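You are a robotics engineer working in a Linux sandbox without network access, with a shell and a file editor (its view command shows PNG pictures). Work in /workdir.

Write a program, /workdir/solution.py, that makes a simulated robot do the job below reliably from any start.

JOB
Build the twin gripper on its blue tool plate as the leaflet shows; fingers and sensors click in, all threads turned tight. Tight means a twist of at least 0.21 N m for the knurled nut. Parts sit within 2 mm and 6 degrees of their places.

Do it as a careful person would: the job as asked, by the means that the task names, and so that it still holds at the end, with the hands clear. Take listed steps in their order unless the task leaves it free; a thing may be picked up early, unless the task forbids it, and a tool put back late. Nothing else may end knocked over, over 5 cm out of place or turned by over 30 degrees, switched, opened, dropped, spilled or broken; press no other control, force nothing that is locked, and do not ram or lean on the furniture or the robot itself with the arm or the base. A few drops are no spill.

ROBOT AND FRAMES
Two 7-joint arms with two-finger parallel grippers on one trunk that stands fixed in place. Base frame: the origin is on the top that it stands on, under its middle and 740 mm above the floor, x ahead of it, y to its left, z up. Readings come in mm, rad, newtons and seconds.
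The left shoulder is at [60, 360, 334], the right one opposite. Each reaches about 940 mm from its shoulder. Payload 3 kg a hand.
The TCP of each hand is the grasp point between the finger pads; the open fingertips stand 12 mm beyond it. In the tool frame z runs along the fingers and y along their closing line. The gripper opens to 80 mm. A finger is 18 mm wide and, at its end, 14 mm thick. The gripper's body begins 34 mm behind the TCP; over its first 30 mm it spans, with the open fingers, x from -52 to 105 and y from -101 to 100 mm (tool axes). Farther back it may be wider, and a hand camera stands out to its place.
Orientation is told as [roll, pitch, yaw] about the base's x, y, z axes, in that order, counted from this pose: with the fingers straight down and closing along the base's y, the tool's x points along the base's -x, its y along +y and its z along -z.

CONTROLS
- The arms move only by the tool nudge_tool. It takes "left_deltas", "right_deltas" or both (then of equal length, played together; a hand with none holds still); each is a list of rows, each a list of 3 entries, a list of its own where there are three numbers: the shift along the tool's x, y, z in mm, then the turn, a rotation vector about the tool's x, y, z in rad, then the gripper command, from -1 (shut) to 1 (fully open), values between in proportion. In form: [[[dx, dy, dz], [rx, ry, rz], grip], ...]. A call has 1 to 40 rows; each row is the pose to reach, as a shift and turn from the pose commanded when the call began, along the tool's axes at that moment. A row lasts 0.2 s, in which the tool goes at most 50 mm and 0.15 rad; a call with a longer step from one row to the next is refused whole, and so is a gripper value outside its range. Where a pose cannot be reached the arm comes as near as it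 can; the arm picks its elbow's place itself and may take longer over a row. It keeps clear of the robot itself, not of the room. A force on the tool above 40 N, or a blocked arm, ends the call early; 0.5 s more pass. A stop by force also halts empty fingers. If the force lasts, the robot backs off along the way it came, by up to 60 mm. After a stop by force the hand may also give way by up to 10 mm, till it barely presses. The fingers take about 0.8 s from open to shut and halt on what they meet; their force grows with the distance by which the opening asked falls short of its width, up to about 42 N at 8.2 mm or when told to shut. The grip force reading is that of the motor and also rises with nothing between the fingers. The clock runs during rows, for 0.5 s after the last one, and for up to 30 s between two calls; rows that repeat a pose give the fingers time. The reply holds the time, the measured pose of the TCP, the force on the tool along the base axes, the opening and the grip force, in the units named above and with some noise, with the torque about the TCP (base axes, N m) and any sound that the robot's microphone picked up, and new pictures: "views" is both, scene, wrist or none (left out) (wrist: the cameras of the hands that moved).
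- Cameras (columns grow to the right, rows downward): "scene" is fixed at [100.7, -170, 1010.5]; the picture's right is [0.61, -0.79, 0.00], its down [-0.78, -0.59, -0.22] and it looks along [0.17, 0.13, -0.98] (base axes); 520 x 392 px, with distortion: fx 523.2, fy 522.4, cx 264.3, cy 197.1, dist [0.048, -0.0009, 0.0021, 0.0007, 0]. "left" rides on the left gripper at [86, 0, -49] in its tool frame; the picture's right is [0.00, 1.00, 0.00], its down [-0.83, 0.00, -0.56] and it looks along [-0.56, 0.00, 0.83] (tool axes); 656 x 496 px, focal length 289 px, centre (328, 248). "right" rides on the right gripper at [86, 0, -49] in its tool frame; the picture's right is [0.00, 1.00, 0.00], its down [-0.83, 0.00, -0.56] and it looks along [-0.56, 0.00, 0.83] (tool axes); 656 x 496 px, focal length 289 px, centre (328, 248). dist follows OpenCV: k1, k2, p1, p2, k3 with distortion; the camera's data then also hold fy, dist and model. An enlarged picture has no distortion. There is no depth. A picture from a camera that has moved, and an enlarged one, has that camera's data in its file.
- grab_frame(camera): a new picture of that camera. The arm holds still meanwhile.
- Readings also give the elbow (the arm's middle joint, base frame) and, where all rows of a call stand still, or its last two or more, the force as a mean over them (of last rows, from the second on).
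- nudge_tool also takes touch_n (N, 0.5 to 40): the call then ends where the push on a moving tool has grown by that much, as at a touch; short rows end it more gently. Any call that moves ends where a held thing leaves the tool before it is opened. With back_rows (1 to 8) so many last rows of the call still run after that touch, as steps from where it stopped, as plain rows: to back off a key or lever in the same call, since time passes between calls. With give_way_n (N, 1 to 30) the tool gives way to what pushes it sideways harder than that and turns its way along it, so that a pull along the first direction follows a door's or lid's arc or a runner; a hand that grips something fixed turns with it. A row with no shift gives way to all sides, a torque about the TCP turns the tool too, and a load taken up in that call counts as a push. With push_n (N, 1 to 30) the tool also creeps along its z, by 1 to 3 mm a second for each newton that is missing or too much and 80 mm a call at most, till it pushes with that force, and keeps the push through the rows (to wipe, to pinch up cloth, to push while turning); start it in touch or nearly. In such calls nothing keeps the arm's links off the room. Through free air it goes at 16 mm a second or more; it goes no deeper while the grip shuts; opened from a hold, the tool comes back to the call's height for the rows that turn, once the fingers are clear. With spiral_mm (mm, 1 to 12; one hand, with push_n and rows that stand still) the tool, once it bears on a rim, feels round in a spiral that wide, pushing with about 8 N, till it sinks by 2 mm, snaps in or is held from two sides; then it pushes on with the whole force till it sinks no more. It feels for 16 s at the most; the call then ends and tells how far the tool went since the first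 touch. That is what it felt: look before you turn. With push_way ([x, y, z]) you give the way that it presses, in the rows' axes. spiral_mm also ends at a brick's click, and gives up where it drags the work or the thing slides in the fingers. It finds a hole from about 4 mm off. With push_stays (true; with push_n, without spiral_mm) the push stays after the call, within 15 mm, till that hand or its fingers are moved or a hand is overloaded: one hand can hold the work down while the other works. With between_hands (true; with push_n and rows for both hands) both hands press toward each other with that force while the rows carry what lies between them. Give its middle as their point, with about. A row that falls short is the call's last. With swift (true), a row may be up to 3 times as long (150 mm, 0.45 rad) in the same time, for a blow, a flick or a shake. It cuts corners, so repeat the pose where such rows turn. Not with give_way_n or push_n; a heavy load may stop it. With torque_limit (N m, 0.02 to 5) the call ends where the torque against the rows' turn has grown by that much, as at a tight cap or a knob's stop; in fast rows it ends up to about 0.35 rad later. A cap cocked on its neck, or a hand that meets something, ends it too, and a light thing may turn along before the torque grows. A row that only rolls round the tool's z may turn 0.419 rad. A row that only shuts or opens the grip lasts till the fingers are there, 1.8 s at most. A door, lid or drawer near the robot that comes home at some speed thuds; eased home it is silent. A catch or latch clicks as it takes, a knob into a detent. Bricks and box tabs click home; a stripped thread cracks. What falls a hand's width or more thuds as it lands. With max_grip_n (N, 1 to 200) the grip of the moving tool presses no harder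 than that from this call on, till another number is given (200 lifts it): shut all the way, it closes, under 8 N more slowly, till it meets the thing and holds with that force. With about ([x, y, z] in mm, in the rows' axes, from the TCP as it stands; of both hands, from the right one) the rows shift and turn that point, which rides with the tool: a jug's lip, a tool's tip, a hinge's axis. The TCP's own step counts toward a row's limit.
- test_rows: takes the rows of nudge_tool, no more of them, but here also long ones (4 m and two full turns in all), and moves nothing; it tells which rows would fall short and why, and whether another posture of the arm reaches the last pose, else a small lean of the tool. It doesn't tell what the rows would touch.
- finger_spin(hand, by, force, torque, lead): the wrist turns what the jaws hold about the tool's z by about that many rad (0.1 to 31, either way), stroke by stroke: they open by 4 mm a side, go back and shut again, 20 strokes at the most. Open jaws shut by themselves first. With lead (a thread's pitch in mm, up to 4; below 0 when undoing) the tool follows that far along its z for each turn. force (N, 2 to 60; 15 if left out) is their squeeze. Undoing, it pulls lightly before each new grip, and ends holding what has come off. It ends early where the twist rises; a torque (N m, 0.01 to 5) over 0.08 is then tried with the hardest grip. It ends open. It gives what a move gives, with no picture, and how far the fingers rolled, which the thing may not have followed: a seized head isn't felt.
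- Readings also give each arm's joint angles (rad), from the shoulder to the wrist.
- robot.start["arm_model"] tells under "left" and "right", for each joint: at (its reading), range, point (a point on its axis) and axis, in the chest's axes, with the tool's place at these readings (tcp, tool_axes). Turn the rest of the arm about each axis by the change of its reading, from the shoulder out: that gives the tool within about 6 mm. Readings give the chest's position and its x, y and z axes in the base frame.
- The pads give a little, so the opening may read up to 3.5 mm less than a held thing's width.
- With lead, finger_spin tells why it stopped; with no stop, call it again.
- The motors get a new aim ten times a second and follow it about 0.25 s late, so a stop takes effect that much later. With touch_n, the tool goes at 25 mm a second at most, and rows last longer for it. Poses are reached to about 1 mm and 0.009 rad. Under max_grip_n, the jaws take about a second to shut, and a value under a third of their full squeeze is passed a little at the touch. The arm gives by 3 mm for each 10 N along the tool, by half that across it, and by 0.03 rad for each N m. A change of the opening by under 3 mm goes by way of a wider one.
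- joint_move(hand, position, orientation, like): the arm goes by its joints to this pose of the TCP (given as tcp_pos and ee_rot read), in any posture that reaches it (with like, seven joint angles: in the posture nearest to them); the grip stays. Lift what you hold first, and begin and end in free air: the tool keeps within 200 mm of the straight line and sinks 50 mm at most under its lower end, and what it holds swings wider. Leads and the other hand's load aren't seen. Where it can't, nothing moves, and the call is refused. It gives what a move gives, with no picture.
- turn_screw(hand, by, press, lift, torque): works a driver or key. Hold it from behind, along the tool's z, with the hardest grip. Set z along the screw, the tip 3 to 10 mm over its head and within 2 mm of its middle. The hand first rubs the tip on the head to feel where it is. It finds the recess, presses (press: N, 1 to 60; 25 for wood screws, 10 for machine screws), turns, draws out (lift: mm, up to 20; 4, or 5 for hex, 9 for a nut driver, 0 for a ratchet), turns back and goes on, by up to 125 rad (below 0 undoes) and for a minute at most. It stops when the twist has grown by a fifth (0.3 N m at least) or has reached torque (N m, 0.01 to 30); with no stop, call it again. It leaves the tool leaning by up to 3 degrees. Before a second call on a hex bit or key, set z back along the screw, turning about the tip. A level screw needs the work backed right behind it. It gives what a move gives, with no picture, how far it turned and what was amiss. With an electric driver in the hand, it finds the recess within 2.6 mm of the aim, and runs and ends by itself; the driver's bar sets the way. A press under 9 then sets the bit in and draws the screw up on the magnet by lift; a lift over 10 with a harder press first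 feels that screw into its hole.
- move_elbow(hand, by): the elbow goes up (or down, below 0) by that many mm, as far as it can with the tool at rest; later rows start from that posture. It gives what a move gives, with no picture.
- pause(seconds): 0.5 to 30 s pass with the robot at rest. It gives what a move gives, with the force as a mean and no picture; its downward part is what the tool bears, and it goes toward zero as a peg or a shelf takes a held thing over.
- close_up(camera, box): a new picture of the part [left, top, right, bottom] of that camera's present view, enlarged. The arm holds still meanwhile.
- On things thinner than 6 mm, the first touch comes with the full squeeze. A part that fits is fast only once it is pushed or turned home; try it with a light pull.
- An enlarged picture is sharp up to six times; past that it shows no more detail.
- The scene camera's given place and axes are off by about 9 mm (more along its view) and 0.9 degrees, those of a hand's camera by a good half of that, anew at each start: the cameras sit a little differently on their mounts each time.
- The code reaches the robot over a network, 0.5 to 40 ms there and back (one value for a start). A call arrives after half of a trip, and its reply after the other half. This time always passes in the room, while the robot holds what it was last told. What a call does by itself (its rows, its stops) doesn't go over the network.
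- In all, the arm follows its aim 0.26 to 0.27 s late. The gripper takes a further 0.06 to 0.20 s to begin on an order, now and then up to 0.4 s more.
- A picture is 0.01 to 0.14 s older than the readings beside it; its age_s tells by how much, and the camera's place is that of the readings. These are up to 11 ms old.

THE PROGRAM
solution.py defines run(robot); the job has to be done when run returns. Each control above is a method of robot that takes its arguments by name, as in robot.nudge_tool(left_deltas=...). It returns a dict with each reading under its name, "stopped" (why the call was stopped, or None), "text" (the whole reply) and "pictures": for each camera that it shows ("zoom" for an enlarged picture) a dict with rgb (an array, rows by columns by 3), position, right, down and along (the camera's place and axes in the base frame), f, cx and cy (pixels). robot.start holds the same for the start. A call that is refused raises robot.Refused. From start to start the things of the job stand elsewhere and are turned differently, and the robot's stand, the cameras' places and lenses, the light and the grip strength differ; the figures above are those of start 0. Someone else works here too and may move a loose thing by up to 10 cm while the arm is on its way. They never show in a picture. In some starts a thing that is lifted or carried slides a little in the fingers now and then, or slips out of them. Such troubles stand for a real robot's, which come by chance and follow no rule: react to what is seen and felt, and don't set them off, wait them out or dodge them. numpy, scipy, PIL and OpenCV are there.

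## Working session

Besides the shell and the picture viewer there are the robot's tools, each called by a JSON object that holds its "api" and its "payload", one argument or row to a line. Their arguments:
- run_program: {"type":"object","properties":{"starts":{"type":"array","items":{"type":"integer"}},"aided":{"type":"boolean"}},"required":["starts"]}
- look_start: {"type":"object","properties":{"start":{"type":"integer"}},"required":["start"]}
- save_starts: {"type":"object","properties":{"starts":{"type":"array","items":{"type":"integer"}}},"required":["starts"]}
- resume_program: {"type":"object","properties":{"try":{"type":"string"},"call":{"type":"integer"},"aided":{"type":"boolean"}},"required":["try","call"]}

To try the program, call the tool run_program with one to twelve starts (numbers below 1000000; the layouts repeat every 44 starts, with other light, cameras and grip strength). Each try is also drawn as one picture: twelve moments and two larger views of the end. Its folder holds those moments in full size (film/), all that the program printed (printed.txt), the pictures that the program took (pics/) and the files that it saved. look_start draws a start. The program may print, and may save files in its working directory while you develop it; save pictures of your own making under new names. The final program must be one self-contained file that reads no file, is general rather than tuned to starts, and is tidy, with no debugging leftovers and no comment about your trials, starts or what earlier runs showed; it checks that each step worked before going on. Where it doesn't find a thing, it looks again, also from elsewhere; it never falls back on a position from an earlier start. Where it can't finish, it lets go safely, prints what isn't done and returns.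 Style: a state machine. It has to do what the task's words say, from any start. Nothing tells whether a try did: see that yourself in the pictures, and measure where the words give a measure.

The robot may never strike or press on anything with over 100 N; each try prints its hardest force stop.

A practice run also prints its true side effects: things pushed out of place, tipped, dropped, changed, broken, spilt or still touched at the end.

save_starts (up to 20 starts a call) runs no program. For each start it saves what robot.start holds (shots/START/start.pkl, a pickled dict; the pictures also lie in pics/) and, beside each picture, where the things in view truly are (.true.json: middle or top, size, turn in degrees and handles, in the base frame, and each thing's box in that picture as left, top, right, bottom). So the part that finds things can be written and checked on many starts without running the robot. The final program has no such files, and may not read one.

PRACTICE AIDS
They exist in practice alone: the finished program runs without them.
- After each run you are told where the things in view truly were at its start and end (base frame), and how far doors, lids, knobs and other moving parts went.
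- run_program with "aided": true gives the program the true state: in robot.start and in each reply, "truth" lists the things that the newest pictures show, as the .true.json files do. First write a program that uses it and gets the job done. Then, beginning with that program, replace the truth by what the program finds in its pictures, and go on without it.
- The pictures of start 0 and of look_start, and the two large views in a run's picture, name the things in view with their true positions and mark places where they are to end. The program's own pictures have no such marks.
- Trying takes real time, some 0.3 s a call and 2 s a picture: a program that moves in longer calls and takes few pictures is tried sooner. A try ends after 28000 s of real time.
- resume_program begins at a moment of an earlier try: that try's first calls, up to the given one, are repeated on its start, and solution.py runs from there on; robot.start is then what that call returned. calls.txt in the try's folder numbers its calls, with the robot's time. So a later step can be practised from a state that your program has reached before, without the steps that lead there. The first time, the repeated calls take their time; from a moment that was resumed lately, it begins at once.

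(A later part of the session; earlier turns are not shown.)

```bash
cd /workdir && cat src/a_head.py src/b_shapes.py
```

```text
"""Builds the twin gripper on its tool plate.

The hand cameras survey the mat and are calibrated on the plate. A state machine then fetches
one part after the other, fits it by sight and touch, and checks it before it goes on.
Lengths are in mm, angles in rad, and a pose is a 4 x 4 matrix in the base frame.
"""
import contextlib
import functools
import itertools
from dataclasses import dataclass

import cv2
import numpy as np
from scipy import ndimage
from scipy.spatial.transform import Rotation


# ---------------------------------------------------------------- poses

X, Y, Z = np.eye(3)
DOWN = np.diag([-1.0, 1.0, -1.0, 1.0])  # the tool with its fingers straight down


def shift(x=0.0, y=0.0, z=0.0):
    pose = np.eye(4)
    pose[:3, 3] = x, y, z
    return pose


def turn(vector):
    pose = np.eye(4)
    pose[:3, :3] = Rotation.from_rotvec(vector).as_matrix()
    return pose


def twist(six):
    """The pose made of a shift and a rotation vector."""
    return shift(*six[:3]) @ turn(six[3:])


def untwist(pose):
    return np.r_[pose[:3, 3], Rotation.from_matrix(pose[:3, :3]).as_rotvec()]


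def inverse(pose):
    return np.linalg.inv(pose)


def carry(pose, points):
    """Points given in a frame, in the frame that holds its pose (or each of its poses)."""
    return np.asarray(points) @ np.swapaxes(pose[..., :3, :3], -1, -2) + pose[..., None, :3, 3]


def unit(vectors):
    return vectors / np.maximum(np.linalg.norm(vectors, axis=-1, keepdims=True), 1e-9)


def distance(a, b):
    """How far two poses are apart, seen from above."""
    return float(np.linalg.norm(a[:2, 3] - b[:2, 3]))


def spread(low, high, step):
    """Evenly spaced values from low to high, at most a step apart."""
    return np.linspace(low, high, int(np.ceil(abs(high - low) / step)) + 1)


def circle(count):
    return np.arange(count) * 2 * np.pi / count


class Trouble(Exception):
    """A step did not go as planned."""


class NoWay(Trouble):
    """An arm cannot get to where it should go."""


# ---------------------------------------------------------------- shapes

def line(a, b, step):
    """Samples of a straight edge: rows of a point and the edge's direction there."""
    a, b = np.asarray(a, float), np.asarray(b, float)
    count = max(1, round(np.linalg.norm(b - a) / step))
    points = a + (b - a) * ((np.arange(count) + 0.5) / count)[:, None]
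    return np.hstack([points, np.tile(unit(b - a), (count, 1))])


def ring(x, y, z, radius, step):
    angle = circle(max(10, round(2 * np.pi * radius / step)))
    cos, sin, flat = np.cos(angle), np.sin(angle), np.zeros_like(angle)
    return np.c_[x + radius * cos, y + radius * sin, z + flat, -sin, cos, flat]


def across_slab(start, way, low, high):
    """Between which shares of its way a ray is within the bounds."""
    way = np.where(abs(way) < 1e-9, 1e-9, way)
    a, b = (low - start) / way, (high - start) / way
    return np.minimum(a, b), np.maximum(a, b)


class Box:
    """A block; one without thickness is a mark on a face."""

    def __init__(self, a, b, paint=None):
        self.low, self.high = np.minimum(a, b).astype(float), np.maximum(a, b).astype(float)
        self.paint = paint
        self.flat = (self.high - self.low).min() == 0
        self.corners = np.array(list(itertools.product(*zip(self.low, self.high))))

    def moved(self, offset):
        return Box(self.low + offset, self.high + offset, self.paint)

    def holds(self, points, margin=0.0):
        return ((points >= self.low - margin) & (points <= self.high + margin)).all(-1)

    def blocks(self, points, eye):
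        enter, leave = across_slab(points, eye - points, self.low + 0.2, self.high - 0.2)
        return np.maximum(enter.max(-1), 0) < np.minimum(leave.min(-1), 1)

    def skin(self, step):
        """Points on the faces, with their normals."""
        faces = []
        for axis, (level, sign) in itertools.product(range(3), ((self.low, -1), (self.high, 1))):
            lines = [spread(low, high, step) for low, high in zip(self.low, self.high)]
            lines[axis] = level[axis:axis + 1]
            face = np.stack(np.meshgrid(*lines), -1).reshape(-1, 3)
            faces.append(np.hstack([face, np.tile(sign * np.eye(3)[axis], (len(face), 1))]))
        return np.vstack(faces)

    def inner(self, depth):
        """The same shape with its faces' borders left out by so much."""
        depth = np.minimum(depth, (self.high - self.low) / 2)
        return Box(self.low + depth, self.high - depth), depth

    def edges(self, step):
        corners = np.unique(self.corners, axis=0)
        return np.vstack([line(a, b, step) for a, b in itertools.combinations(corners, 2)
                          if np.count_nonzero(a - b) == 1])

    def outline(self, eye, step):
        return np.zeros((0, 6))


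class Rod:
    """An upright cylinder with chamfered ends; one without height is a round mark."""

    def __init__(self, radius, bottom, top, paint=None, at=(0, 0), chamfer=0.0):
        self.radius, self.bottom, self.top, self.chamfer = radius, bottom, top, chamfer
        self.at, self.paint, self.flat = np.array(at, float), paint, bottom == top

    def moved(self, offset):
        return Rod(self.radius, self.bottom + offset[2], self.top + offset[2], self.paint,
                   self.at + offset[:2], self.chamfer)

    def holds(self, points, margin=0.0):
        return ((np.linalg.norm(points[..., :2] - self.at, axis=-1) <= self.radius + margin)
                & (points[..., 2] >= self.bottom - margin) & (points[..., 2] <= self.top + margin))

    def blocks(self, points, eye):
        way = eye - points
        enter, leave = across_slab(points[:, 2], way[:, 2], self.bottom + 0.2, self.top - 0.2)
        enter, leave = np.maximum(enter, 0), np.minimum(leave, 1)
        offset, way = points[:, :2] - self.at, way[:, :2]
        nearest = np.clip(-(offset * way).sum(1) / ((way ** 2).sum(1) + 1e-9), enter, leave)
        return (enter < leave) & (np.linalg.norm(offset + nearest[:, None] * way, axis=1) < self.radius - 0.2)

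    def skin(self, step):
        faces = []
        for z in spread(self.bottom, self.top, step):
            rim = ring(*self.at, z, self.radius, step)
            faces.append(np.hstack([rim[:, :3], np.cross(rim[:, 3:], Z)]))
        for (z, sign), radius in itertools.product(((self.bottom, -1), (self.top, 1)),
                                                   spread(0, self.radius, step)[1:]):
            rim = ring(*self.at, z, radius, step)
            faces.append(np.hstack([rim[:, :3], np.tile(sign * Z, (len(rim), 1))]))
        return np.vstack(faces)

    def inner(self, depth):
        depth = np.array([depth, depth, min(depth, (self.top - self.bottom) / 2)])
        return Rod(self.radius - depth[0], self.bottom + depth[2], self.top - depth[2], at=self.at), depth

    def edges(self, step):
        return np.vstack([ring(*self.at, z, self.radius, step)
                          for z in {self.bottom + self.chamfer, self.top - self.chamfer}])

    def outline(self, eye, step):
        """The two lines along which the side turns away from the eye."""
        offset = eye[:2] - self.at
        if self.flat or np.linalg.norm(offset) < 3 * self.radius:
            return np.zeros((0, 6))
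        angles = np.arctan2(offset[1], offset[0]) + np.arccos(self.radius / np.linalg.norm(offset)) * np.r_[-1, 1]
        feet = self.at + self.radius * np.c_[np.cos(angles), np.sin(angles)]
        return np.vstack([line((*foot, self.bottom + 1), (*foot, self.top - 1), step) for foot in feet])


PAINTS = ('mat', 'grey', 'dark', 'blue', 'green', 'orange', 'yellow', 'brass')


class Kind:
    """The shape of one sort of thing, with the samples by which pictures are matched to it."""

    def __init__(self, name, shapes, rests=(np.eye(4),), step=2.0, rounded=False):
        self.name, self.shapes, self.step, self.rounded = name, shapes, step, rounded
        self.solids = [shape for shape in shapes if not shape.flat]
        self.points = np.vstack([solid.skin(1.9)[:, :3] for solid in self.solids])
        self.coarse = np.vstack([solid.skin(9)[:, :3] for solid in self.solids])
        self.middle = (self.points.min(0) + self.points.max(0)) / 2
        self.radius = np.linalg.norm(self.points - self.middle, axis=1).max()
        self.rests = [self.on_table(rest) for rest in rests]
        self.edges = np.vstack([self.creases(shape) for shape in shapes])
        self.patches = np.vstack([self.painted(shape) for shape in shapes if shape.paint])

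    def on_table(self, pose):
        """The pose with the thing's middle over the origin and its lowest point at zero."""
        x, y, _ = carry(pose, [self.middle])[0]
        return shift(-x, -y, -carry(pose, self.points)[:, 2].min()) @ pose

    def holds(self, points, margin=0.0):
        return np.any([solid.holds(points, margin) for solid in self.solids], axis=0)

    def blocks(self, points, eye):
        return np.any([solid.blocks(points, eye) for solid in self.solids], axis=0)

    def creases(self, shape):
        """A shape's edges, less those where it runs flush into another one."""
        edges = shape.edges(self.step)
        if shape.flat or isinstance(shape, Rod):
            return edges
        first = np.roll(edges[:, 3:], 1, axis=1)
        second = np.roll(first, 1, axis=1)
        filled = sum(self.holds(edges[:, :3] + 0.2 * (a * first + b * second)).astype(int)
                     for a, b in itertools.product((-1, 1), repeat=2))
        return edges[filled % 2 == 1]

    def painted(self, shape):
        """Rows of a point on the open surface, its normal and the number of its paint."""
        inner, depth = shape.inner(1.3)
        skin = inner.skin(1.5 * self.step)
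        skin[:, :3] += skin[:, 3:] * depth
        keep = ~self.holds(skin[:, :3] + 0.5 * skin[:, 3:])
        if shape.flat:
            keep &= self.holds(skin[:, :3] - 0.5 * skin[:, 3:]) & (abs(skin[:, 3:]) @ depth == 0)
        else:
            for mark in self.shapes:
                keep &= ~(mark.flat & mark.holds(skin[:, :3], 1.0))
        return np.c_[skin[keep], np.full(keep.sum(), PAINTS.index(shape.paint))]

    def visible_edges(self, eye):
        edges = np.vstack([self.edges] + [solid.outline(eye, self.step) for solid in self.solids])
        rays = unit(eye - edges[:, :3])
        return edges[~self.blocks(edges[:, :3] + 1.2 * rays, eye) & (abs((rays * edges[:, 3:]).sum(1)) < 0.95)]

    def visible_patches(self, eye):
        patches = self.patches[(unit(eye - self.patches[:, :3]) * self.patches[:, 3:6]).sum(1) > 0.35]
        return patches[~self.blocks(patches[:, :3], eye)]


def finger(name, paint, side):
    """A finger whose blade stands on the given side (in x) of its base."""
    shapes = [Box((-4.5, -4.5, 0), (4.5, 4.5, 9), 'grey'), Box((-8, -8, 9), (8, 8, 21), paint),
              Box((0, -8, 21), (8 * side, 8, 53), paint)]
    rests = [np.eye(4), turn(np.pi / 2 * X), turn(-np.pi / 2 * X), turn(side * np.pi / 2 * Y),
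             turn(-side * (np.pi / 2 + 0.245) * Y), turn(np.pi * X)]
    return Kind(name, shapes, rests)


SIDES = (-1, 1)
PLATE = Kind('tool plate', [
    Box((-90, -60, 0), (90, 60, 12), 'blue'), Box((-25, -53, 12), (25, -39, 12), 'grey'),
    *[Rod(4, 12, 27, at=(52 * side, -42), chamfer=1.0) for side in SIDES],
    *[Rod(radius, 12, 12, at=(52 * side, y)) for side in SIDES for radius, y in ((7, 12), (5, 47))]], step=4.0)
BUSH = Kind('centring bush', [
    Rod(6, 0, 19, 'brass', chamfer=1.0), Rod(3, 19, 19, 'dark'), Rod(3, 0, 0, 'dark')],
    [np.eye(4), turn(np.pi / 2 * X)], step=1.5, rounded=True)
BODY = Kind('gripper body', [
    Box((-23, -14, 0), (23, 14, 46), 'grey'), Box((-14, -68, 0), (14, -14, 8), 'grey'),
    *[Box((2.5 * side, -11, 46), (22.5 * side, 11, 58), 'grey') for side in SIDES],
    *[Box((7.2 * side, -5.3, 58), (17.8 * side, 5.3, 58), 'dark') for side in SIDES],
    Box((-23, -14, 18), (23, -14, 28), 'dark'), Rod(4.6, 8, 8, at=(0, -54))],
    [np.eye(4), turn(np.pi / 2 * Y), turn(-np.pi / 2 * Y), turn(-np.pi / 2 * X), turn(np.pi * X),
     turn(0.72 * X)], step=3.0)
NUT = Kind('knurled nut', [
    Rod(14, 5.7, 16, 'grey', chamfer=0.6), Rod(9, 0, 5.7, 'grey'), Rod(4.3, 16, 16), Rod(4.3, 0, 0)],
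    [np.eye(4), turn(np.pi * X), turn(np.pi / 2 * X)], rounded=True)
SENSOR = Kind('sleeve sensor', [
    Rod(4, 0, 8.2, 'grey', chamfer=0.6), Rod(8.4, 8.2, 12.4, 'grey'), Rod(6, 12.4, 32.3, 'grey'),
    Rod(7, 32.3, 58, 'yellow', chamfer=0.4)],
    [np.eye(4), turn(1.6 * X), turn(np.pi * X)], rounded=True)
VEE = finger('vee finger', 'green', 1)
FLAT = finger('flat finger', 'orange', -1)
FINGER_STAND = Kind('finger stand', [
    Box((-40, -40, 0), (40, 40, 13), 'grey'), Box((-60, -12, 0), (60, 12, 4), 'grey'),
    *[Rod(4.5, 4, 7, at=(50 * side, 0)) for side in SIDES],
    *[Box((x - 4.7, y - 4.7, 13), (x + 4.7, y + 4.7, 13)) for x in (-22, 22) for y in (-22, 22)]], step=4.0)
SENSOR_STAND = Kind('sensor stand', [
    Box((-40, -15, 0), (40, 15, 15), 'grey'), Box((-60, -12, 0), (60, 12, 4), 'grey'),
    *[Rod(4.5, 4, 7, at=(50 * side, 0)) for side in SIDES],
    *[Rod(4.3, 15, 15, at=(22 * side, 0)) for side in SIDES]], step=4.0)
PARTS = (BUSH, BODY, NUT, SENSOR, VEE, FLAT)
```

```bash
cd /workdir && cat src/c_vision.py src/d_space.py
```

```text
# ---------------------------------------------------------------- pictures

PICTURE = np.array([656.0, 496.0])
FOCAL = 289.0
MAT_COLOUR = np.array([-0.31, -0.2, 4.7], np.float32)
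CAMERA = shift(86, 0, -49) @ turn(-0.595 * Y) @ turn(np.pi / 2 * Z)  # in the tool frame


def edge_field(image, floor):
    """Per pixel the clear edge that runs there, as cos and sin of twice its normal's angle."""
    dx, dy = (cv2.Sobel(image, cv2.CV_32F, *order, scale=1 / 8) for order in ((1, 0), (0, 1)))
    xx, yy, xy = (cv2.GaussianBlur((a * b).sum(2), (0, 0), 0.6) for a, b in ((dx, dx), (dy, dy), (dx, dy)))
    return np.dstack([xx - yy, 2 * xy]) / (xx + yy + floor ** 2)[..., None]


def sample(image, pixels):
    """An image's values at an array of pixels; zero outside of it."""
    flat = pixels.reshape(-1, 2).astype(np.float32)
    padded = np.resize(flat, (len(flat) // 1000 + 1, 1000, 2))
    values = cv2.remap(image, padded, None, cv2.INTER_LINEAR)
    return values.reshape(-1, *image.shape[2:])[:len(flat)].reshape(pixels.shape[:-1] + image.shape[2:])


def ramp(values, none, full):
    """Zero at one bound and beyond, one at the other bound and beyond."""
    return np.clip((values - none) / (full - none), 0, 1)


class View:
    """One picture of a hand camera."""

    def __init__(self, picture, arm):
        self.arm, self.opening = arm, arm.width
        self.rgb = picture['rgb']
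        self.focal, self.centre = picture['f'], np.array([picture['cx'], picture['cy']]) - 0.5
        self.reported = shift(*picture['position'])
        axes = np.array([picture['right'], picture['down'], picture['along']]).T
        self.reported[:3, :3] = Rotation.from_matrix(axes).as_matrix()
        self.tool = self.reported @ inverse(CAMERA)
        colours = self.colours()[::4, ::4]
        greenish = (abs(colours - MAT_COLOUR) < (0.15, 0.15, 1.2)).all(-1)
        if greenish.mean() > 0.25 and self.focal < 1.5 * FOCAL:
            arm.mat_colour = np.median(colours[greenish], axis=0)

    @property
    def pose(self):
        return self.reported @ self.arm.mount

    @property
    def eye(self):
        return self.pose[:3, 3]

    def project(self, points):
        seen = carry(inverse(self.pose), points)
        return seen[..., :2] / np.maximum(seen[..., 2:], 1) * self.focal + self.centre

    def scale(self, point):
        """Pixels per mm at a point."""
        return self.focal / max((point - self.eye) @ self.pose[:3, 2], 1)

    def colours(self):
        """Per pixel the logarithms of red over green, of blue over green and of green."""
        red, green, blue = cv2.split(np.log(cv2.GaussianBlur(self.rgb.astype(np.float32), (0, 0), 0.7) + 4))
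        return np.dstack([red - green, blue - green, green])

    def paints(self):
        """Per pixel how well it matches each paint (0 to 255), judged against the mat's colour."""
        red, blue, light = cv2.split(self.colours() - self.arm.mat_colour)
        matches = {
            'mat': ramp(np.hypot(red, blue), 0.12, 0.06) * ramp(light, -1.6, -1.1),
            'grey': ramp(np.hypot(red - 0.3, blue - 0.13), 0.22, 0.13) * ramp(light, -1.3, -0.8),
            'dark': ramp(light, -0.3, -0.8),
            'blue': ramp(blue - red, 0.15, 0.4) * ramp(blue, 0.15, 0.3),
            'green': ramp(red, -0.15, -0.4) * ramp(blue, 0.2, 0.0),
            'orange': ramp(red, 0.48, 0.62) * ramp(blue, 0.0, -0.2),
            'yellow': ramp(blue, -0.15, -0.35) * ramp(abs(red - 0.38), 0.25, 0.15) * ramp(light, -0.8, -0.4),
            'brass': ramp(blue - 0.4 * red, -0.1, -0.25) * ramp(abs(red - 0.3), 0.5, 0.38)}
        return (255 * np.dstack([matches[paint] for paint in PAINTS])).astype(np.uint8)

    def tone(self):
        return cv2.GaussianBlur(np.sqrt(self.rgb.astype(np.float32)), (0, 0), 0.6)

    def edge_field(self):
        return edge_field(self.tone, 0.25)

    def free(self):
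        """One where the picture is not covered by the hand itself."""
        mask = np.ones(self.rgb.shape[:2], np.uint8)
        for box in finger_boxes(self.opening) + HAND[:1]:
            corners = box.corners + 1.2 * np.sign(box.corners - box.corners.mean(0))
            hull = cv2.convexHull(self.project(carry(self.tool, corners)).round().astype(np.int32))
            cv2.fillConvexPoly(mask, hull, 0)
        return cv2.erode(mask, np.ones((5, 5), np.uint8), borderValue=0)

    def sees(self, points, others=()):
        """Which points show in the picture, with other things standing in the way."""
        seen = sample(self.free, self.project(points)) > 0
        for other in others:
            if seen.any():
                to_other = inverse(other.pose)
                seen[seen] = ~other.kind.blocks(carry(to_other, points[seen]), carry(to_other, [self.eye])[0])
        return seen

    def edges_of(self, kind, pose, others=()):
        """The edge samples of a thing that show in this picture, in its own frame."""
        edges = kind.visible_edges(carry(inverse(pose), [self.eye])[0])
        points = carry(pose, edges[:, :3])
        return edges[self.sees(points + 1.2 * unit(self.eye - points), others)]

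    def edge_support(self, kind, pose, others):
        """For each edge sample in view, how clearly the picture has an edge along it."""
        edges = self.edges_of(kind, pose, others)
        points, directions = carry(pose, edges[:, :3]), edges[:, 3:] @ pose[:3, :3].T
        du, dv = unit(self.project(points + 0.1 * directions) - self.project(points)).T
        normals = unit(np.cross(points - self.eye, directions))
        found = sample(self.edge_field, self.project(points + np.array([-0.5, 0, 0.5])[:, None, None] * normals))
        return np.max(found[..., 0] * (dv ** 2 - du ** 2) - found[..., 1] * 2 * du * dv, axis=0)

    def paint_support(self, kind, pose, others):
        """For each patch in view, how well it has its paint. Bare metal mirrors the mat unless it faces up."""
        patches = kind.visible_patches(carry(inverse(pose), [self.eye])[0])
        points, normals = carry(pose, patches[:, :3]), patches[:, 3:6] @ pose[:3, :3].T
        paints = patches[:, 6].astype(int)
        keep = ((paints > PAINTS.index('dark')) | (normals[:, 2] > 0.6)) & self.sees(points + 0.5 * normals, others)
        return sample(self.paints, self.project(points[keep]))[np.arange(keep.sum()), paints[keep]] / 255

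    def find_edges(self, points, directions, reach):
        """For each edge sample a plane through the eye and the picture's nearest edge, and a weight."""
        normals = unit(np.cross(points - self.eye, directions))
        pixel = 1 / self.scale(points.mean(0))
        reach = max(reach, 1.3 * pixel)
        step = max(0.5 * pixel, reach / 12)
        offsets = np.arange(-np.ceil(reach / step) - 2, np.ceil(reach / step) + 3) * step
        grid = points[:, None] + normals[:, None] * offsets[:, None]
        profile = np.mean([sample(self.tone, self.project(grid + along * directions[:, None]))
                           for along in (-0.6, 0, 0.6)], axis=0)
        slope = np.linalg.norm(profile[:, 2:] - profile[:, :-2], axis=2)
        before, here, after = slope[:, :-2], slope[:, 1:-1], slope[:, 2:]
        offsets = offsets[2:-2]
        appeal = np.where((here >= before) & (here > after), np.sqrt(here), 0) * np.exp(-(offsets / reach) ** 2)
        best = np.arange(len(points)), appeal.argmax(1)
        bend = np.maximum(2 * here[best] - before[best] - after[best], 1e-6)
        offset = offsets[best[1]] + step * np.clip((after[best] - before[best]) / bend / 2, -0.5, 0.5)
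        weight = (appeal[best] > 0) * here[best] ** 2 / (here[best] ** 2 + 0.5 ** 2)
        return unit(np.cross(points + normals * offset[:, None] - self.eye, directions)), weight


def fit(kind, views, model, spreads, reaches, others=()):
    """The numbers for which model(numbers, view), a pose, lays a thing's edges on the pictures'."""
    spreads = np.asarray(spreads, float)
    numbers = np.zeros(len(spreads))
    for reach in reaches:
        found = []
        for view in views:
            pose = model(numbers, view)
            edges = view.edges_of(kind, pose, others)
            if len(edges) > 5:
                points = carry(pose, edges[:, :3])
                normals, weights = view.find_edges(points, edges[:, 3:] @ pose[:3, :3].T, reach)
                slopes = [((carry(model(numbers + 1e-3 * change, view), edges[:, :3]) - points) * normals).sum(1)
                          for change in np.diag(spreads)]
                noise = np.full(len(points), np.hypot(0.15, 0.4 / view.scale(points.mean(0))))
                found.append(np.c_[((points - view.eye) * normals).sum(1), weights, noise, 1e3 * np.array(slopes).T])
        if not found:
            break
        found = np.vstack(found)
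        (misses, weights, noise), slopes = found[:, :3].T, found[:, 3:]
        step = np.zeros(len(spreads))
        for _ in range(5):
            trust = weights / noise ** 2 / (1 + ((misses + slopes @ step) / np.maximum(noise, reach / 4)) ** 2) / 6
            step = -np.linalg.solve(slopes.T @ (slopes * trust[:, None]) + np.eye(len(spreads)),
                                    slopes.T @ (misses * trust) + numbers / spreads)
        numbers = numbers + step * spreads
    return numbers


# ---------------------------------------------------------------- the robot's shape and its room

HAND = [Box((-21, -104, -111), (21, 104, -35)),     # palm
        Box((-53, -18, -82), (-21, 18, -45)),       # connector
        Box((78, -14, -82), (112, 14, -49)),        # camera
        Box((21, -10, -100), (85, 10, -68)),        # its bracket
        Box((-44, -44, -160), (44, 90, -108))]      # flange
FINGERTIP = 12.5  # how far the fingers reach beyond the TCP
BALL = np.array([[0, 0, -1]] + [[np.cos(a) * r, np.sin(a) * r, z]
                                for r, z in ((1, 0), (0.7, -0.7)) for a in circle(8)])


@functools.lru_cache(maxsize=64)
def finger_boxes(opening):
    layers = ((9, 0, 15, -5, FINGERTIP), (10, 7, 21, -12, -5), (10, 9, 26.5, -36, -12))
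    return [Box((-half, side * (opening / 2 + inner), top), (half, side * (opening / 2 + outer), tip))
            for side in (-1, 1) for half, inner, outer, top, tip in layers]


def shell(boxes, step):
    """Points on the boxes, but for their faces toward the wrist."""
    skin = np.vstack([box.skin(step) for box in boxes])
    return np.unique(skin[skin[:, 5] > -1, :3], axis=0)


HAND_POINTS = shell(HAND, 14)


@functools.lru_cache(maxsize=64)
def hand_points(opening):
    return np.vstack([shell(finger_boxes(opening), 9), HAND_POINTS])


class Relief:
    """The height of whatever stands at each place of the table."""
    CELL = 2.0
    CORNER = np.array([-340.0, -1100.0])
    SIZE = (600, 1100)
    MARGINS = (2, 4, 8, 14, 24)
    NOTHING, WALL = -100.0, 2000.0

    def __init__(self, heights=None):
        self.heights = np.full(self.SIZE, self.NOTHING, np.float32) if heights is None else heights.copy()
        self.widened = {}

    @classmethod
    def cells(cls, points):
        return tuple(np.clip((points[..., axis] - corner) / cls.CELL + 0.5, 0, size - 1).astype(int)
                     for axis, (corner, size) in enumerate(zip(cls.CORNER, cls.SIZE)))

    @classmethod
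    @functools.cache
    def places(cls):
        return np.indices(cls.SIZE) * cls.CELL + cls.CORNER[:, None, None]

    @classmethod
    def of_room(cls, edge=-450.0):
        """The camera mast, the walls, and the shelf that stands beyond the table's right edge."""
        relief = cls()
        x, y = cls.places()
        relief.heights[np.hypot(x, y) < 54] = 42
        relief.heights[(abs(y) < 30) & (x > -30) & (x < 73)] = 102
        relief.heights[(abs(y) < 34) & (x < 38)] = cls.WALL
        relief.heights[(x > 700) | (x < -300) | (y > 980) | (y < edge - 530) | ((x < 0) & (y < edge - 40))] = cls.WALL
        return relief

    def add(self, points):
        np.maximum.at(self.heights, self.cells(points), points[:, 2])
        self.widened = {}
        return self

    def widen(self, margin):
        """The heights with everything made wider by the margin."""
        if margin not in self.widened:
            reach = int(np.ceil(margin / self.CELL))
            disc = np.hypot(*(np.indices((2 * reach + 1,) * 2) - reach)) <= reach + 0.3
            self.widened[margin] = cv2.dilate(self.heights, disc.astype(np.uint8))
        return self.widened[margin]

    def clearance(self, points, margins=MARGINS):
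        """The room that each set of points has; zero or less where it touches something."""
        cells, heights = np.ravel_multi_index(self.cells(points), self.SIZE), points[..., 2].astype(np.float32)
        return np.max([np.minimum((heights - self.widen(margin).take(cells)).min(-1), margin)
                       for margin in margins], axis=0)


class Kinematics:
    """Joint angles to poses and back, for many poses at once."""
    PARKED = np.array([-1.05, -0.3, 0.0, 2.3, 0.0, 1.14, -0.8])
    RADII = np.array([72, 64, 62, 58, 58, 64, 64, 64, 60, 60, 60, 56, 44, 56, 56, 56, 48.0])
    TRUNK, WRIST = slice(0, 5), slice(13, None)  # which of these balls belong to the arm's foot and to its end
    SLACK = 0.45  # a distance from the joints' ends that is wide enough

    def __init__(self, start, side):
        model = start['arm_model'][side]
        chest = shift(*start['chest position'])
        chest[:3, :3] = np.array(start['chest axes']).T
        tool = shift(*model['tcp'])
        tool[:3, :3] = np.array(model['tool_axes']).T
        self.tool = chest @ tool
        self.zero = np.array(model['at'])
        self.low, self.high = np.array(model['range']).T
        self.points = carry(chest, model['point'])
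        self.axes = unit(np.array(model['axis']) @ chest[:3, :3].T)
        self.shoulder = self.points[0]
        self.inner_side = -np.sign(self.forward(0 * self.zero[None])[2][0, 5, 1] * self.shoulder[1])

    def forward(self, joints):
        """The tool's poses, and a point and the direction of each joint's axis."""
        frame = np.tile(np.eye(4), (len(joints), 1, 1))
        points, axes = [], []
        for point, axis, angle in zip(self.points, self.axes, (joints - self.zero).T):
            points.append(frame[:, :3, :3] @ point + frame[:, :3, 3])
            axes.append(frame[:, :3, :3] @ axis)
            frame[:, :3, :3] = frame[:, :3, :3] @ Rotation.from_rotvec(angle[:, None] * axis).as_matrix()
            frame[:, :3, 3] = points[-1] - frame[:, :3, :3] @ point
        return frame @ self.tool, np.stack(points, 1), np.stack(axes, 1)

    def solve(self, poses, seeds):
        """Joint angles near the seeds but away from the joints' ends, and whether they reach the poses."""
        joints = np.array(seeds, float)
        miss = np.ones(len(joints))
        for turn_number in range(22):
            todo = np.flatnonzero((miss > 3e-4) & ((miss < 0.15) | (turn_number < 10)))
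            if not len(todo):
                break
            tool, points, axes = self.forward(joints[todo])
            spin = Rotation.from_matrix(poses[todo, :3, :3] @ np.swapaxes(tool[:, :3, :3], 1, 2))
            error = np.hstack([(poses[todo, :3, 3] - tool[:, :3, 3]) / 300, spin.as_rotvec()])
            miss[todo] = np.linalg.norm(error, axis=1)
            slopes = np.concatenate([np.cross(axes, tool[:, None, :3, 3] - points) / 300, axes], 2)
            ease = np.clip(joints[todo], self.low + self.SLACK, self.high - self.SLACK) - joints[todo]
            ease *= 0.5 * (turn_number < 10)
            error -= (ease[:, None] @ slopes)[:, 0]
            normal = np.swapaxes(slopes, 1, 2) @ slopes + 1e-3 * np.eye(6)
            step = ease + (slopes @ np.linalg.solve(normal, error[..., None]))[..., 0]
            step /= np.maximum(1, abs(step).max(1, keepdims=True) / 0.5)
            joints[todo] = np.clip(joints[todo] + step, self.low + 0.03, self.high - 0.03)
        return joints, miss < 2e-3

    def seeds(self, poses, swivel, flip):
        """Rough joint angles for the poses, with the third and the fifth joint as given."""
        wrist = poses[:, :3, 3] - 210 * poses[:, :3, 2] - self.shoulder
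        bearing = np.arctan2(wrist[:, 1], wrist[:, 0])
        seeds = np.tile([0, 0.3, swivel, 2.8, flip, 0.1, 0] if flip else [0, 0.2, swivel, 2.2, 0, 0.75, 0], (len(poses), 1))
        seeds[:, 0] = np.sign(self.axes[0, 2]) * bearing - swivel
        tool, _, axes = self.forward(seeds)
        rest = np.swapaxes(tool[:, :3, :3], 1, 2) @ poses[:, :3, :3]
        roll = np.arctan2(rest[:, 1, 0] - rest[:, 0, 1], rest[:, 0, 0] + rest[:, 1, 1])
        middle = (self.low[6] + self.high[6]) / 2
        seeds[:, 6] = (roll * (axes[:, 6] * tool[:, :3, 2]).sum(1) - middle + np.pi) % (2 * np.pi) - np.pi + middle
        return seeds

    def slack(self, joints):
        """How far each posture is from a joint's end and from a stretched elbow."""
        ends = np.minimum(joints - self.low, self.high - joints)
        ends[:, 3] = np.minimum(2 * ends[:, 3], joints[:, 3] - 0.7)
        return ends.min(1)

    def balls(self, joints):
        """The middles of balls that cover the arm, from its foot to its flange."""
        tool, points, axes = self.forward(joints)
        shoulder, top, elbow, wrist, flange = (points[:, i] for i in (1, 2, 3, 4, 6))
        back = axes[:, 4] * np.sign(((elbow - wrist) * axes[:, 4]).sum(1, keepdims=True))
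        return np.stack(
            [shoulder - drop * Z for drop in (310, 220, 130)]
            + [shoulder + side * 72 * axes[:, 1] for side in SIDES]
            + [shoulder + share * (top - shoulder) for share in (0.25, 0.55, 0.85)]
            + [elbow + side * 52 * axes[:, 3] for side in SIDES]
            + [wrist + length * back + self.inner_side * offset * axes[:, 5]
               for length, offset in ((300, 0), (205, 25), (105, 80), (0, 75), (0, 0))]
            + [flange - length * tool[:, :3, 2] for length in (130, 55)], 1)


def gap_to_balls(points, radii, balls, ball_radii):
    """The least gap between each set of points (or balls) and its set of balls."""
    square = ((points ** 2).sum(-1)[..., None] + (balls ** 2).sum(-1)[..., None, :]
              - 2 * points @ np.swapaxes(balls, -1, -2))
    return (np.sqrt(np.maximum(square, 0)) - np.reshape(radii, (-1, 1)) - ball_radii).min((-1, -2))
```

```bash
cd /workdir && cat src/e_arm.py src/f_search.py
```

```text
# ---------------------------------------------------------------- one arm

class Arm:
    """Moves one arm and keeps its readings."""
    APART = 12.0  # what the robot keeps between its own links
    STYLES = [(0, 0, 1.0)] + [(sign * swivel, sign * flip, share) for sign in SIDES  # third joint, fifth joint, merit
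                              for swivel, flip, share in ((0.7, 0, 0.9), (0, 1.2, 0.6), (0, 2.3, 0.5))]

    def __init__(self, robot, side):
        self.robot, self.side = robot, side
        self.kinematics = Kinematics(robot.start, side)
        self.other = None
        self.dice = np.random.default_rng(0)
        self.mount = np.eye(4)      # the hand camera's true pose in its reported one
        self.mat_colour = MAT_COLOUR
        self.load = np.zeros((0, 3))  # points of what the fingers hold, in the tool frame
        self.bias = np.eye(4)       # the tool's pose as the camera's place gives it, against the readings
        self.read(robot.start)
        self.aim = self.pose
        self.opening = self.width

    def read(self, reply):
        self.pose = (self.bias @ shift(*reply[f'{self.side}_tcp_pos'])
                     @ turn(Rotation.from_euler('xyz', reply[f'{self.side}_ee_rot']).as_rotvec()) @ DOWN)
        self.joints = np.array(reply[f'{self.side}_joint angles'])
        self.force = np.array(reply[f'{self.side}_force'])
        self.moment = np.array(reply[f'{self.side}_moment'])
        self.width = reply[f'{self.side}_grip_width']
        self.squeeze = reply[f'{self.side}_grasp_force']
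        self.stopped = reply['stopped']
        self.text = reply['text']

    # -- planning

    def other_balls(self, joints):
        """Balls that cover the other arm and its hand in a posture, and their radii."""
        other = self.other.kinematics
        hand = carry(other.forward(joints[None])[0][0], [(30, y, -60) for y in (-60, 0, 60)])
        return np.vstack([other.balls(joints[None])[0], hand]), np.r_[Kinematics.RADII, 85, 85, 85]

    def hand_room(self, poses, relief, opening, others):
        """The hand's clearance from the table, the things on it and the other arm."""
        hand = carry(poses, hand_points(opening))
        return np.min([relief.clearance(hand), 10 * (hand[..., 2].min(1) - 1), hand[:, -len(HAND_POINTS):, 2].min(1) - 2,
                       gap_to_balls(hand[:, ::3], 0, *others) - self.APART], axis=0)

    def arm_room(self, joints, relief, others):
        """The clearance of the arm's links, and that of the hand from the arm's own foot."""
        balls, radii = self.kinematics.balls(joints), Kinematics.RADII
        trunk, wrist, links = Kinematics.TRUNK, Kinematics.WRIST, slice(Kinematics.TRUNK.stop, None)
        skin = (balls[:, links, None] + radii[links, None, None] * BALL).reshape(len(joints), -1, 3)
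        hand = carry(self.kinematics.forward(joints)[0], HAND_POINTS[::3])
        return np.min([relief.clearance(skin),
                       gap_to_balls(balls[:, links], radii[links], *others) - self.APART,
                       gap_to_balls(balls[:, wrist], radii[wrist], balls[:, trunk], radii[trunk]) - self.APART,
                       gap_to_balls(hand, 0, balls[:, trunk], radii[trunk]) - self.APART], axis=0)

    def postures(self, poses, relief, opening, rise=0.0):
        """For each pose its best posture, that posture after a rise, and their merit (zero: none)."""
        poses, kinematics = np.reshape(poses, (-1, 4, 4)), self.kinematics
        raised, others = shift(z=rise) @ poses, self.other_balls(Kinematics.PARKED)
        best, merit, hand_room = np.zeros((2, len(poses), 7)), np.zeros(len(poses)), np.zeros(len(poses))
        reach = np.linalg.norm((carry(poses, [-210 * Z])[:, 0] - kinematics.shoulder)[:, :2], axis=1)
        for todo in np.array_split(np.flatnonzero(reach < 790), len(poses) // 400 + 1):
            hand_room[todo] = self.hand_room(poses[todo], relief, opening, others)
        for swivel, flip, share in self.STYLES:
            todo = np.flatnonzero((hand_room >= 2) & (merit < 0.9 * share * np.sqrt(ramp(hand_room, 0, 20)))
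                                  & (reach < (350 if flip else 790)))
            if len(todo):
                low, reached = kinematics.solve(poses[todo], kinematics.seeds(poses[todo], swivel, flip))
                todo, low = todo[reached], low[reached]
            if len(todo):
                high, reached = kinematics.solve(raised[todo], low)
                slack = np.minimum(kinematics.slack(low), kinematics.slack(high))
                room = np.min([hand_room[todo], self.arm_room(low, relief, others), self.arm_room(high, relief, others)], 0)
                value = share * np.sqrt(ramp(room, 0, 20) * ramp(slack, 0, Kinematics.SLACK))
                better = reached & (slack > 0.1) & (room >= 2) & (value > merit[todo])
                merit[todo[better]] = value[better]
                best[:, todo[better]] = low[better], high[better]
        return best[0], best[1], merit

    def path_room(self, postures, relief):
        """The clearance at each step of a way through the postures."""
        steps = np.vstack([a + (b - a) * spread(0, 1, 0.04 / max(abs(b - a).max(), 0.04))[:, None]
                           for a, b in zip(postures, postures[1:])])
        poses, others = self.kinematics.forward(steps)[0], self.other_balls(self.other.joints)
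        rooms = [self.hand_room(poses, relief, round(self.width), others), self.arm_room(steps, relief, others)]
        if len(self.load):
            rooms.append(relief.clearance(carry(poses, self.load)))
        return np.min(rooms, axis=0)

    def routes(self, goal):
        """Ways to a posture, as lists of postures: straight on, ever higher, then by detours."""
        ends = np.array([self.joints, goal])
        poses = self.kinematics.forward(ends)[0]
        yield [goal]
        raised = [[], []]
        for height in (140, 190, 250, 330):
            poses[:, 2, 3] = np.maximum(poses[:, 2, 3], height)
            tops, reached = self.kinematics.solve(poses, ends)
            for i in np.flatnonzero(reached & (abs(tops - ends).max(1) > 0.03)):
                raised[i] = [tops[i]]
                yield raised[0] + raised[1] + [goal]
        shares = self.dice.uniform(0.25, 0.75, (90, 1))
        vias = ends[0] + shares * (ends[1] - ends[0])
        vias[:, :4] += self.dice.normal(0, (0.2, 0.25, 0.4, 0.25), (90, 4))
        vias[:, 5] = np.pi - vias[:, 1] - vias[:, 3]
        heights = self.kinematics.forward(vias)[0][:, 2, 3]
        vias = vias[(self.kinematics.slack(vias) > 0.15) & (heights > 170) & (heights < 480)]
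        for via in sorted(vias, key=lambda via: np.linalg.norm(via - ends, axis=1).sum())[:24]:
            yield [via, goal]
            if raised[0] or raised[1]:
                yield raised[0] + [via] + raised[1] + [goal]

    # -- moving

    def best_route(self, goal, relief, skip):
        """The first route that leaves enough room, else the roomiest; so many are passed over."""
        best, best_share = None, 0.0
        for route in itertools.islice(self.routes(goal), skip, None):
            room = self.path_room([self.joints] + route, relief)
            steps = np.arange(len(room))
            wanted = np.minimum(np.minimum(room[0] + 2 * steps, room[-1] + 2 * steps[::-1]), 14)
            share = np.min(np.where(room >= wanted - 0.5, 1, room / np.maximum(wanted, 1)))
            if share > best_share:
                best, best_share = route, share
            if best_share >= 1:
                break
        return best

    def travel(self, goal, relief):
        """Goes to a posture; where the robot refuses one route, by another."""
        for skip in (0, 3, 9):
            route = self.best_route(goal, relief, skip)
            if route is None:
                break
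            if all(self.jump(joints) for joints in route):
                return
        raise NoWay(f'no free way for the {self.side} arm')

    def jump(self, joints, splits=3):
        """Goes straight by the joints, in parts if the robot would not follow that way; tells whether it arrived."""
        poses = self.kinematics.forward(np.linspace(self.joints, joints, 13))[0]
        path = poses[:, :3, 3]
        chord = np.linspace(path[0], path[-1], len(path))
        if np.linalg.norm(path - chord, axis=1).max() < 175 and path[:, 2].min() > chord[:, 2].min() - 40:
            angles = Rotation.from_matrix((poses[-1] @ DOWN)[:3, :3]).as_euler('xyz')
            with contextlib.suppress(self.robot.Refused):
                self.read(self.robot.joint_move(hand=self.side, position=path[-1].tolist(),
                                                orientation=angles.tolist(), like=joints.tolist()))
                self.aim = self.pose
                if self.stopped:
                    raise Trouble(self.stopped)
                return True
        return splits > 0 and self.jump((self.joints + joints) / 2, splits - 1) and self.jump(joints, splits - 1)

    def park(self, relief):
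        off = abs(self.joints - Kinematics.PARKED)
        if off[[1, 3, 5]].max() > 0.1 or off[[0, 2]].sum() > 0.5:
            self.travel(Kinematics.PARKED, relief)

    def play(self, rows, **options):
        """Runs rows of a pose, as six numbers from the present aim, and an opening; tells whether all ran."""
        deltas = [[way[:3].tolist(), way[3:].tolist(), opening / 40 - 1] for way, opening in rows]
        try:
            self.read(self.robot.nudge_tool(**{f'{self.side}_deltas': deltas}, **options))
        except self.robot.Refused as refusal:
            raise NoWay(f'the {self.side} arm refused to move: {refusal}') from refusal
        way, self.opening = rows[-1]
        done = not self.stopped and 'out of reach' not in self.text
        if self.stopped and "row's line" in self.stopped and np.linalg.norm(way[:3]) > 0.1:
            gone = untwist(inverse(self.aim) @ self.pose)[:3]
            self.aim = self.aim @ twist(way * (gone @ way[:3]) / (way[:3] @ way[:3]))
        else:
            self.aim = self.aim @ twist(way) if done and 'push_n' not in options else self.pose
        return done

    def move(self, goal=None, opening=None, step=40.0, roll=0.14, rest=0, **options):
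        """Moves the tool in a straight line, by rows of at most the given step and roll, and then rests."""
        way = np.zeros(6) if goal is None else untwist(inverse(self.aim) @ goal)
        opening = self.opening if opening is None else float(np.clip(opening, 0, 80))
        count = int(np.clip(np.ceil(max(np.linalg.norm(way[:3]) / step, np.linalg.norm(way[3:]) / roll)), 1, 40 - rest))
        return self.play([(way * min(1.0, (i + 1) / count), opening) for i in range(count + rest)], **options)

    def wind(self, stroke, shut, wide, **options):
        """Turns what is between the fingers clockwise by as many strokes as one call holds; ends open."""
        rolls = [angle * np.r_[0, 0, 0, Z] for angle in spread(0, stroke, 0.4)]
        rows = [(way, shut) for way in rolls + rolls[-1:]] + [(way, wide) for way in rolls[::-1] + rolls[:1]]
        return self.play(rows * (40 // len(rows)), **options)

    def rise(self, height, **options):
        return self.move(shift(z=height) @ self.aim, **options)

    def ease(self):
        """Gives way until the hand barely presses on anything."""
        for _ in range(3):
            if np.linalg.norm(self.force) > 3.5:
                self.move(shift(*self.force * (0.12, 0.12, 0.25)) @ self.aim, rest=1)

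    def pause(self):
        self.read(self.robot.pause(seconds=0.5))

    # -- looking

    def camera(self, tool):
        return tool @ CAMERA @ self.mount

    def look(self, at=None, zoom=1.0):
        """A picture from the hand's camera, enlarged round a point if one is given."""
        if at is None:
            picture = self.robot.grab_frame(camera=self.side)['pictures'][self.side]
        else:
            seen = carry(inverse(self.camera(self.pose)), [at])[0]
            half = PICTURE / 2 / zoom
            middle = np.clip(PICTURE / 2 + FOCAL * seen[:2] / seen[2], half, PICTURE - half)
            box = np.r_[middle - half, middle + half].round().astype(int).tolist()
            picture = self.robot.close_up(camera=self.side, box=box)['pictures']['zoom']
        view = View(picture, self)
        self.bias = shift(*(view.tool - self.pose)[:3, 3]) @ self.bias
        self.aim = self.pose = view.tool
        return view


# ---------------------------------------------------------------- finding things

@dataclass(eq=False)
class Thing:
    kind: Kind
    pose: np.ndarray
    rating: float = 0.0

    @property
    def middle(self):
        return carry(self.pose, [self.kind.middle])[0]

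    @property
    def points(self):
        return carry(self.pose, self.kind.points)

    def overlaps(self, other):
        if np.linalg.norm(self.middle - other.middle) > self.kind.radius + other.kind.radius:
            return False
        small, large = sorted((self, other), key=lambda thing: thing.kind.radius)
        return large.kind.holds(carry(inverse(large.pose), small.points), 0.3).mean() > 0.12


def rate(kind, pose, views, others=()):
    """How well the pictures bear out a thing at a pose: about 0.8 if it is there, None if it is hidden."""
    edges = np.concatenate([view.edge_support(kind, pose, others) for view in views])
    paints = np.concatenate([view.paint_support(kind, pose, others) for view in views])
    if len(edges) < 20 or len(paints) < 4:
        return None
    return float(np.sqrt(max(edges.mean(), 0) * paints.mean()))


def refine(thing, views, others=(), freedom=(3, 3, 0, 0, 0, 0.15), reaches=(3, 2, 1.2, 1)):
    """The thing shifted and turned about its middle, within the freedom, to fit the pictures."""
    middle = thing.middle
    free = np.flatnonzero(freedom)

    def model(numbers, _=None):
        six = np.zeros(6)
        six[free] = numbers
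        return shift(*middle) @ twist(six) @ shift(*-middle) @ thing.pose

    views = [view for view in views if view.sees(carry(thing.pose, thing.kind.coarse)).any()]
    if not views:
        return Thing(thing.kind, thing.pose)
    pose = model(fit(thing.kind, views, model, np.array(freedom)[free], reaches, others))
    return Thing(thing.kind, pose, rate(thing.kind, pose, views, others) or 0.0)


class Volume:
    """The mean of what several pictures show at each point of a grid above the table."""
    LEVEL = 4.0
    LEVELS = 18
    BORDER = 48  # cells
    FULL = 16    # the whole number that stands for one in the maps

    def __init__(self, views, low, high):
        first, last = (np.array(Relief.cells(np.array(corner))) for corner in (low, high))
        self.window = tuple(slice(a, b) for a, b in zip(first, last))
        self.places = np.dstack([place[self.window] for place in Relief.places()])
        self.shape = self.places.shape[:2]
        self.views, self.layer = views, functools.cache(self.make_layer)

    def paint(self, name, height):
        inner = slice(self.BORDER, -self.BORDER)
        return self.layer(round(height / self.LEVEL))[PAINTS.index(name), inner, inner] / self.FULL

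    def make_layer(self, level):
        """One map for each paint and two for the edges, with a blank border."""
        points = np.dstack([self.places, np.full(self.shape, level * self.LEVEL)])
        total, count = np.zeros(self.shape + (len(PAINTS) + 2,), np.float32), np.zeros(self.shape, np.float32)
        for view in self.views:
            pixels = view.project(points)
            seen = cv2.erode(sample(view.free, pixels), np.ones((3, 3), np.uint8))
            paints, edges = sample(view.paints, pixels) / np.float32(255), edge_field(sample(view.tone, pixels), 0.35)
            total += np.dstack([paints, edges]) * seen[..., None]
            count += seen
        maps = np.moveaxis(np.rint(self.FULL * total / (count[..., None] + 0.2)), -1, 0).astype(np.int16)
        return np.pad(maps, ((0, 0), (self.BORDER,) * 2, (self.BORDER,) * 2))

    def gather(self, points, channels, weights):
        """For a thing at each place, the weighted sum of the maps at its samples."""
        cells = np.rint(points / (Relief.CELL, Relief.CELL, self.LEVEL)).astype(int)
        cells = np.clip(cells + (self.BORDER, self.BORDER, 0), 0, (2 * self.BORDER, 2 * self.BORDER, self.LEVELS - 1))
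        total = np.zeros(self.shape, np.int16)
        for (i, j, level), channel, weight in zip(cells, channels, np.rint(self.FULL * weights).astype(np.int16)):
            if weight:
                total += weight * self.layer(int(level))[channel, i:i + self.shape[0], j:j + self.shape[1]]
        return total / np.float32(self.FULL ** 2)

    def match(self, kind, pose):
        """For each place how well the thing would fit there, as seen from above."""
        eye = carry(inverse(pose), [(0, 0, 3000)])[0]
        edges, patches = kind.visible_edges(eye), kind.visible_patches(eye)
        edges, patches = edges[::len(edges) // 90 + 1], patches[::len(patches) // 50 + 1]
        points, (dx, dy, _) = carry(pose, edges[:, :3]), pose[:3, :3] @ edges[:, 3:].T
        channels = np.repeat([len(PAINTS), len(PAINTS) + 1], len(edges))
        along = self.gather(np.vstack([points, points]), channels, np.r_[dx ** 2 - dy ** 2, -2 * dx * dy])
        painted = self.gather(carry(pose, patches[:, :3]), patches[:, 6].astype(int), np.ones(len(patches)))
        return np.sqrt(np.maximum(along, 0) * painted / len(edges) / len(patches))

    def candidates(self, kind, rest, count):
        """The likeliest poses for a thing that rests in the given way."""
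        upright = kind.rounded and abs(rest[2, 2]) > 0.9
        poses = [turn(yaw * Z) @ rest for yaw in circle(1 if upright else int(np.clip(kind.radius, 16, 60)) // 2 * 2)]
        scores = np.array([self.match(kind, pose) for pose in poses])
        best = scores.max(0)
        peaks = np.argwhere((best == ndimage.maximum_filter(best, 7)) & (best > 0.2))
        peaks = sorted(map(tuple, peaks), key=lambda peak: -best[peak])[:count]
        return [Thing(kind, shift(*self.places[peak]) @ poses[scores[:, peak[0], peak[1]].argmax()], best[peak])
                for peak in peaks]
```

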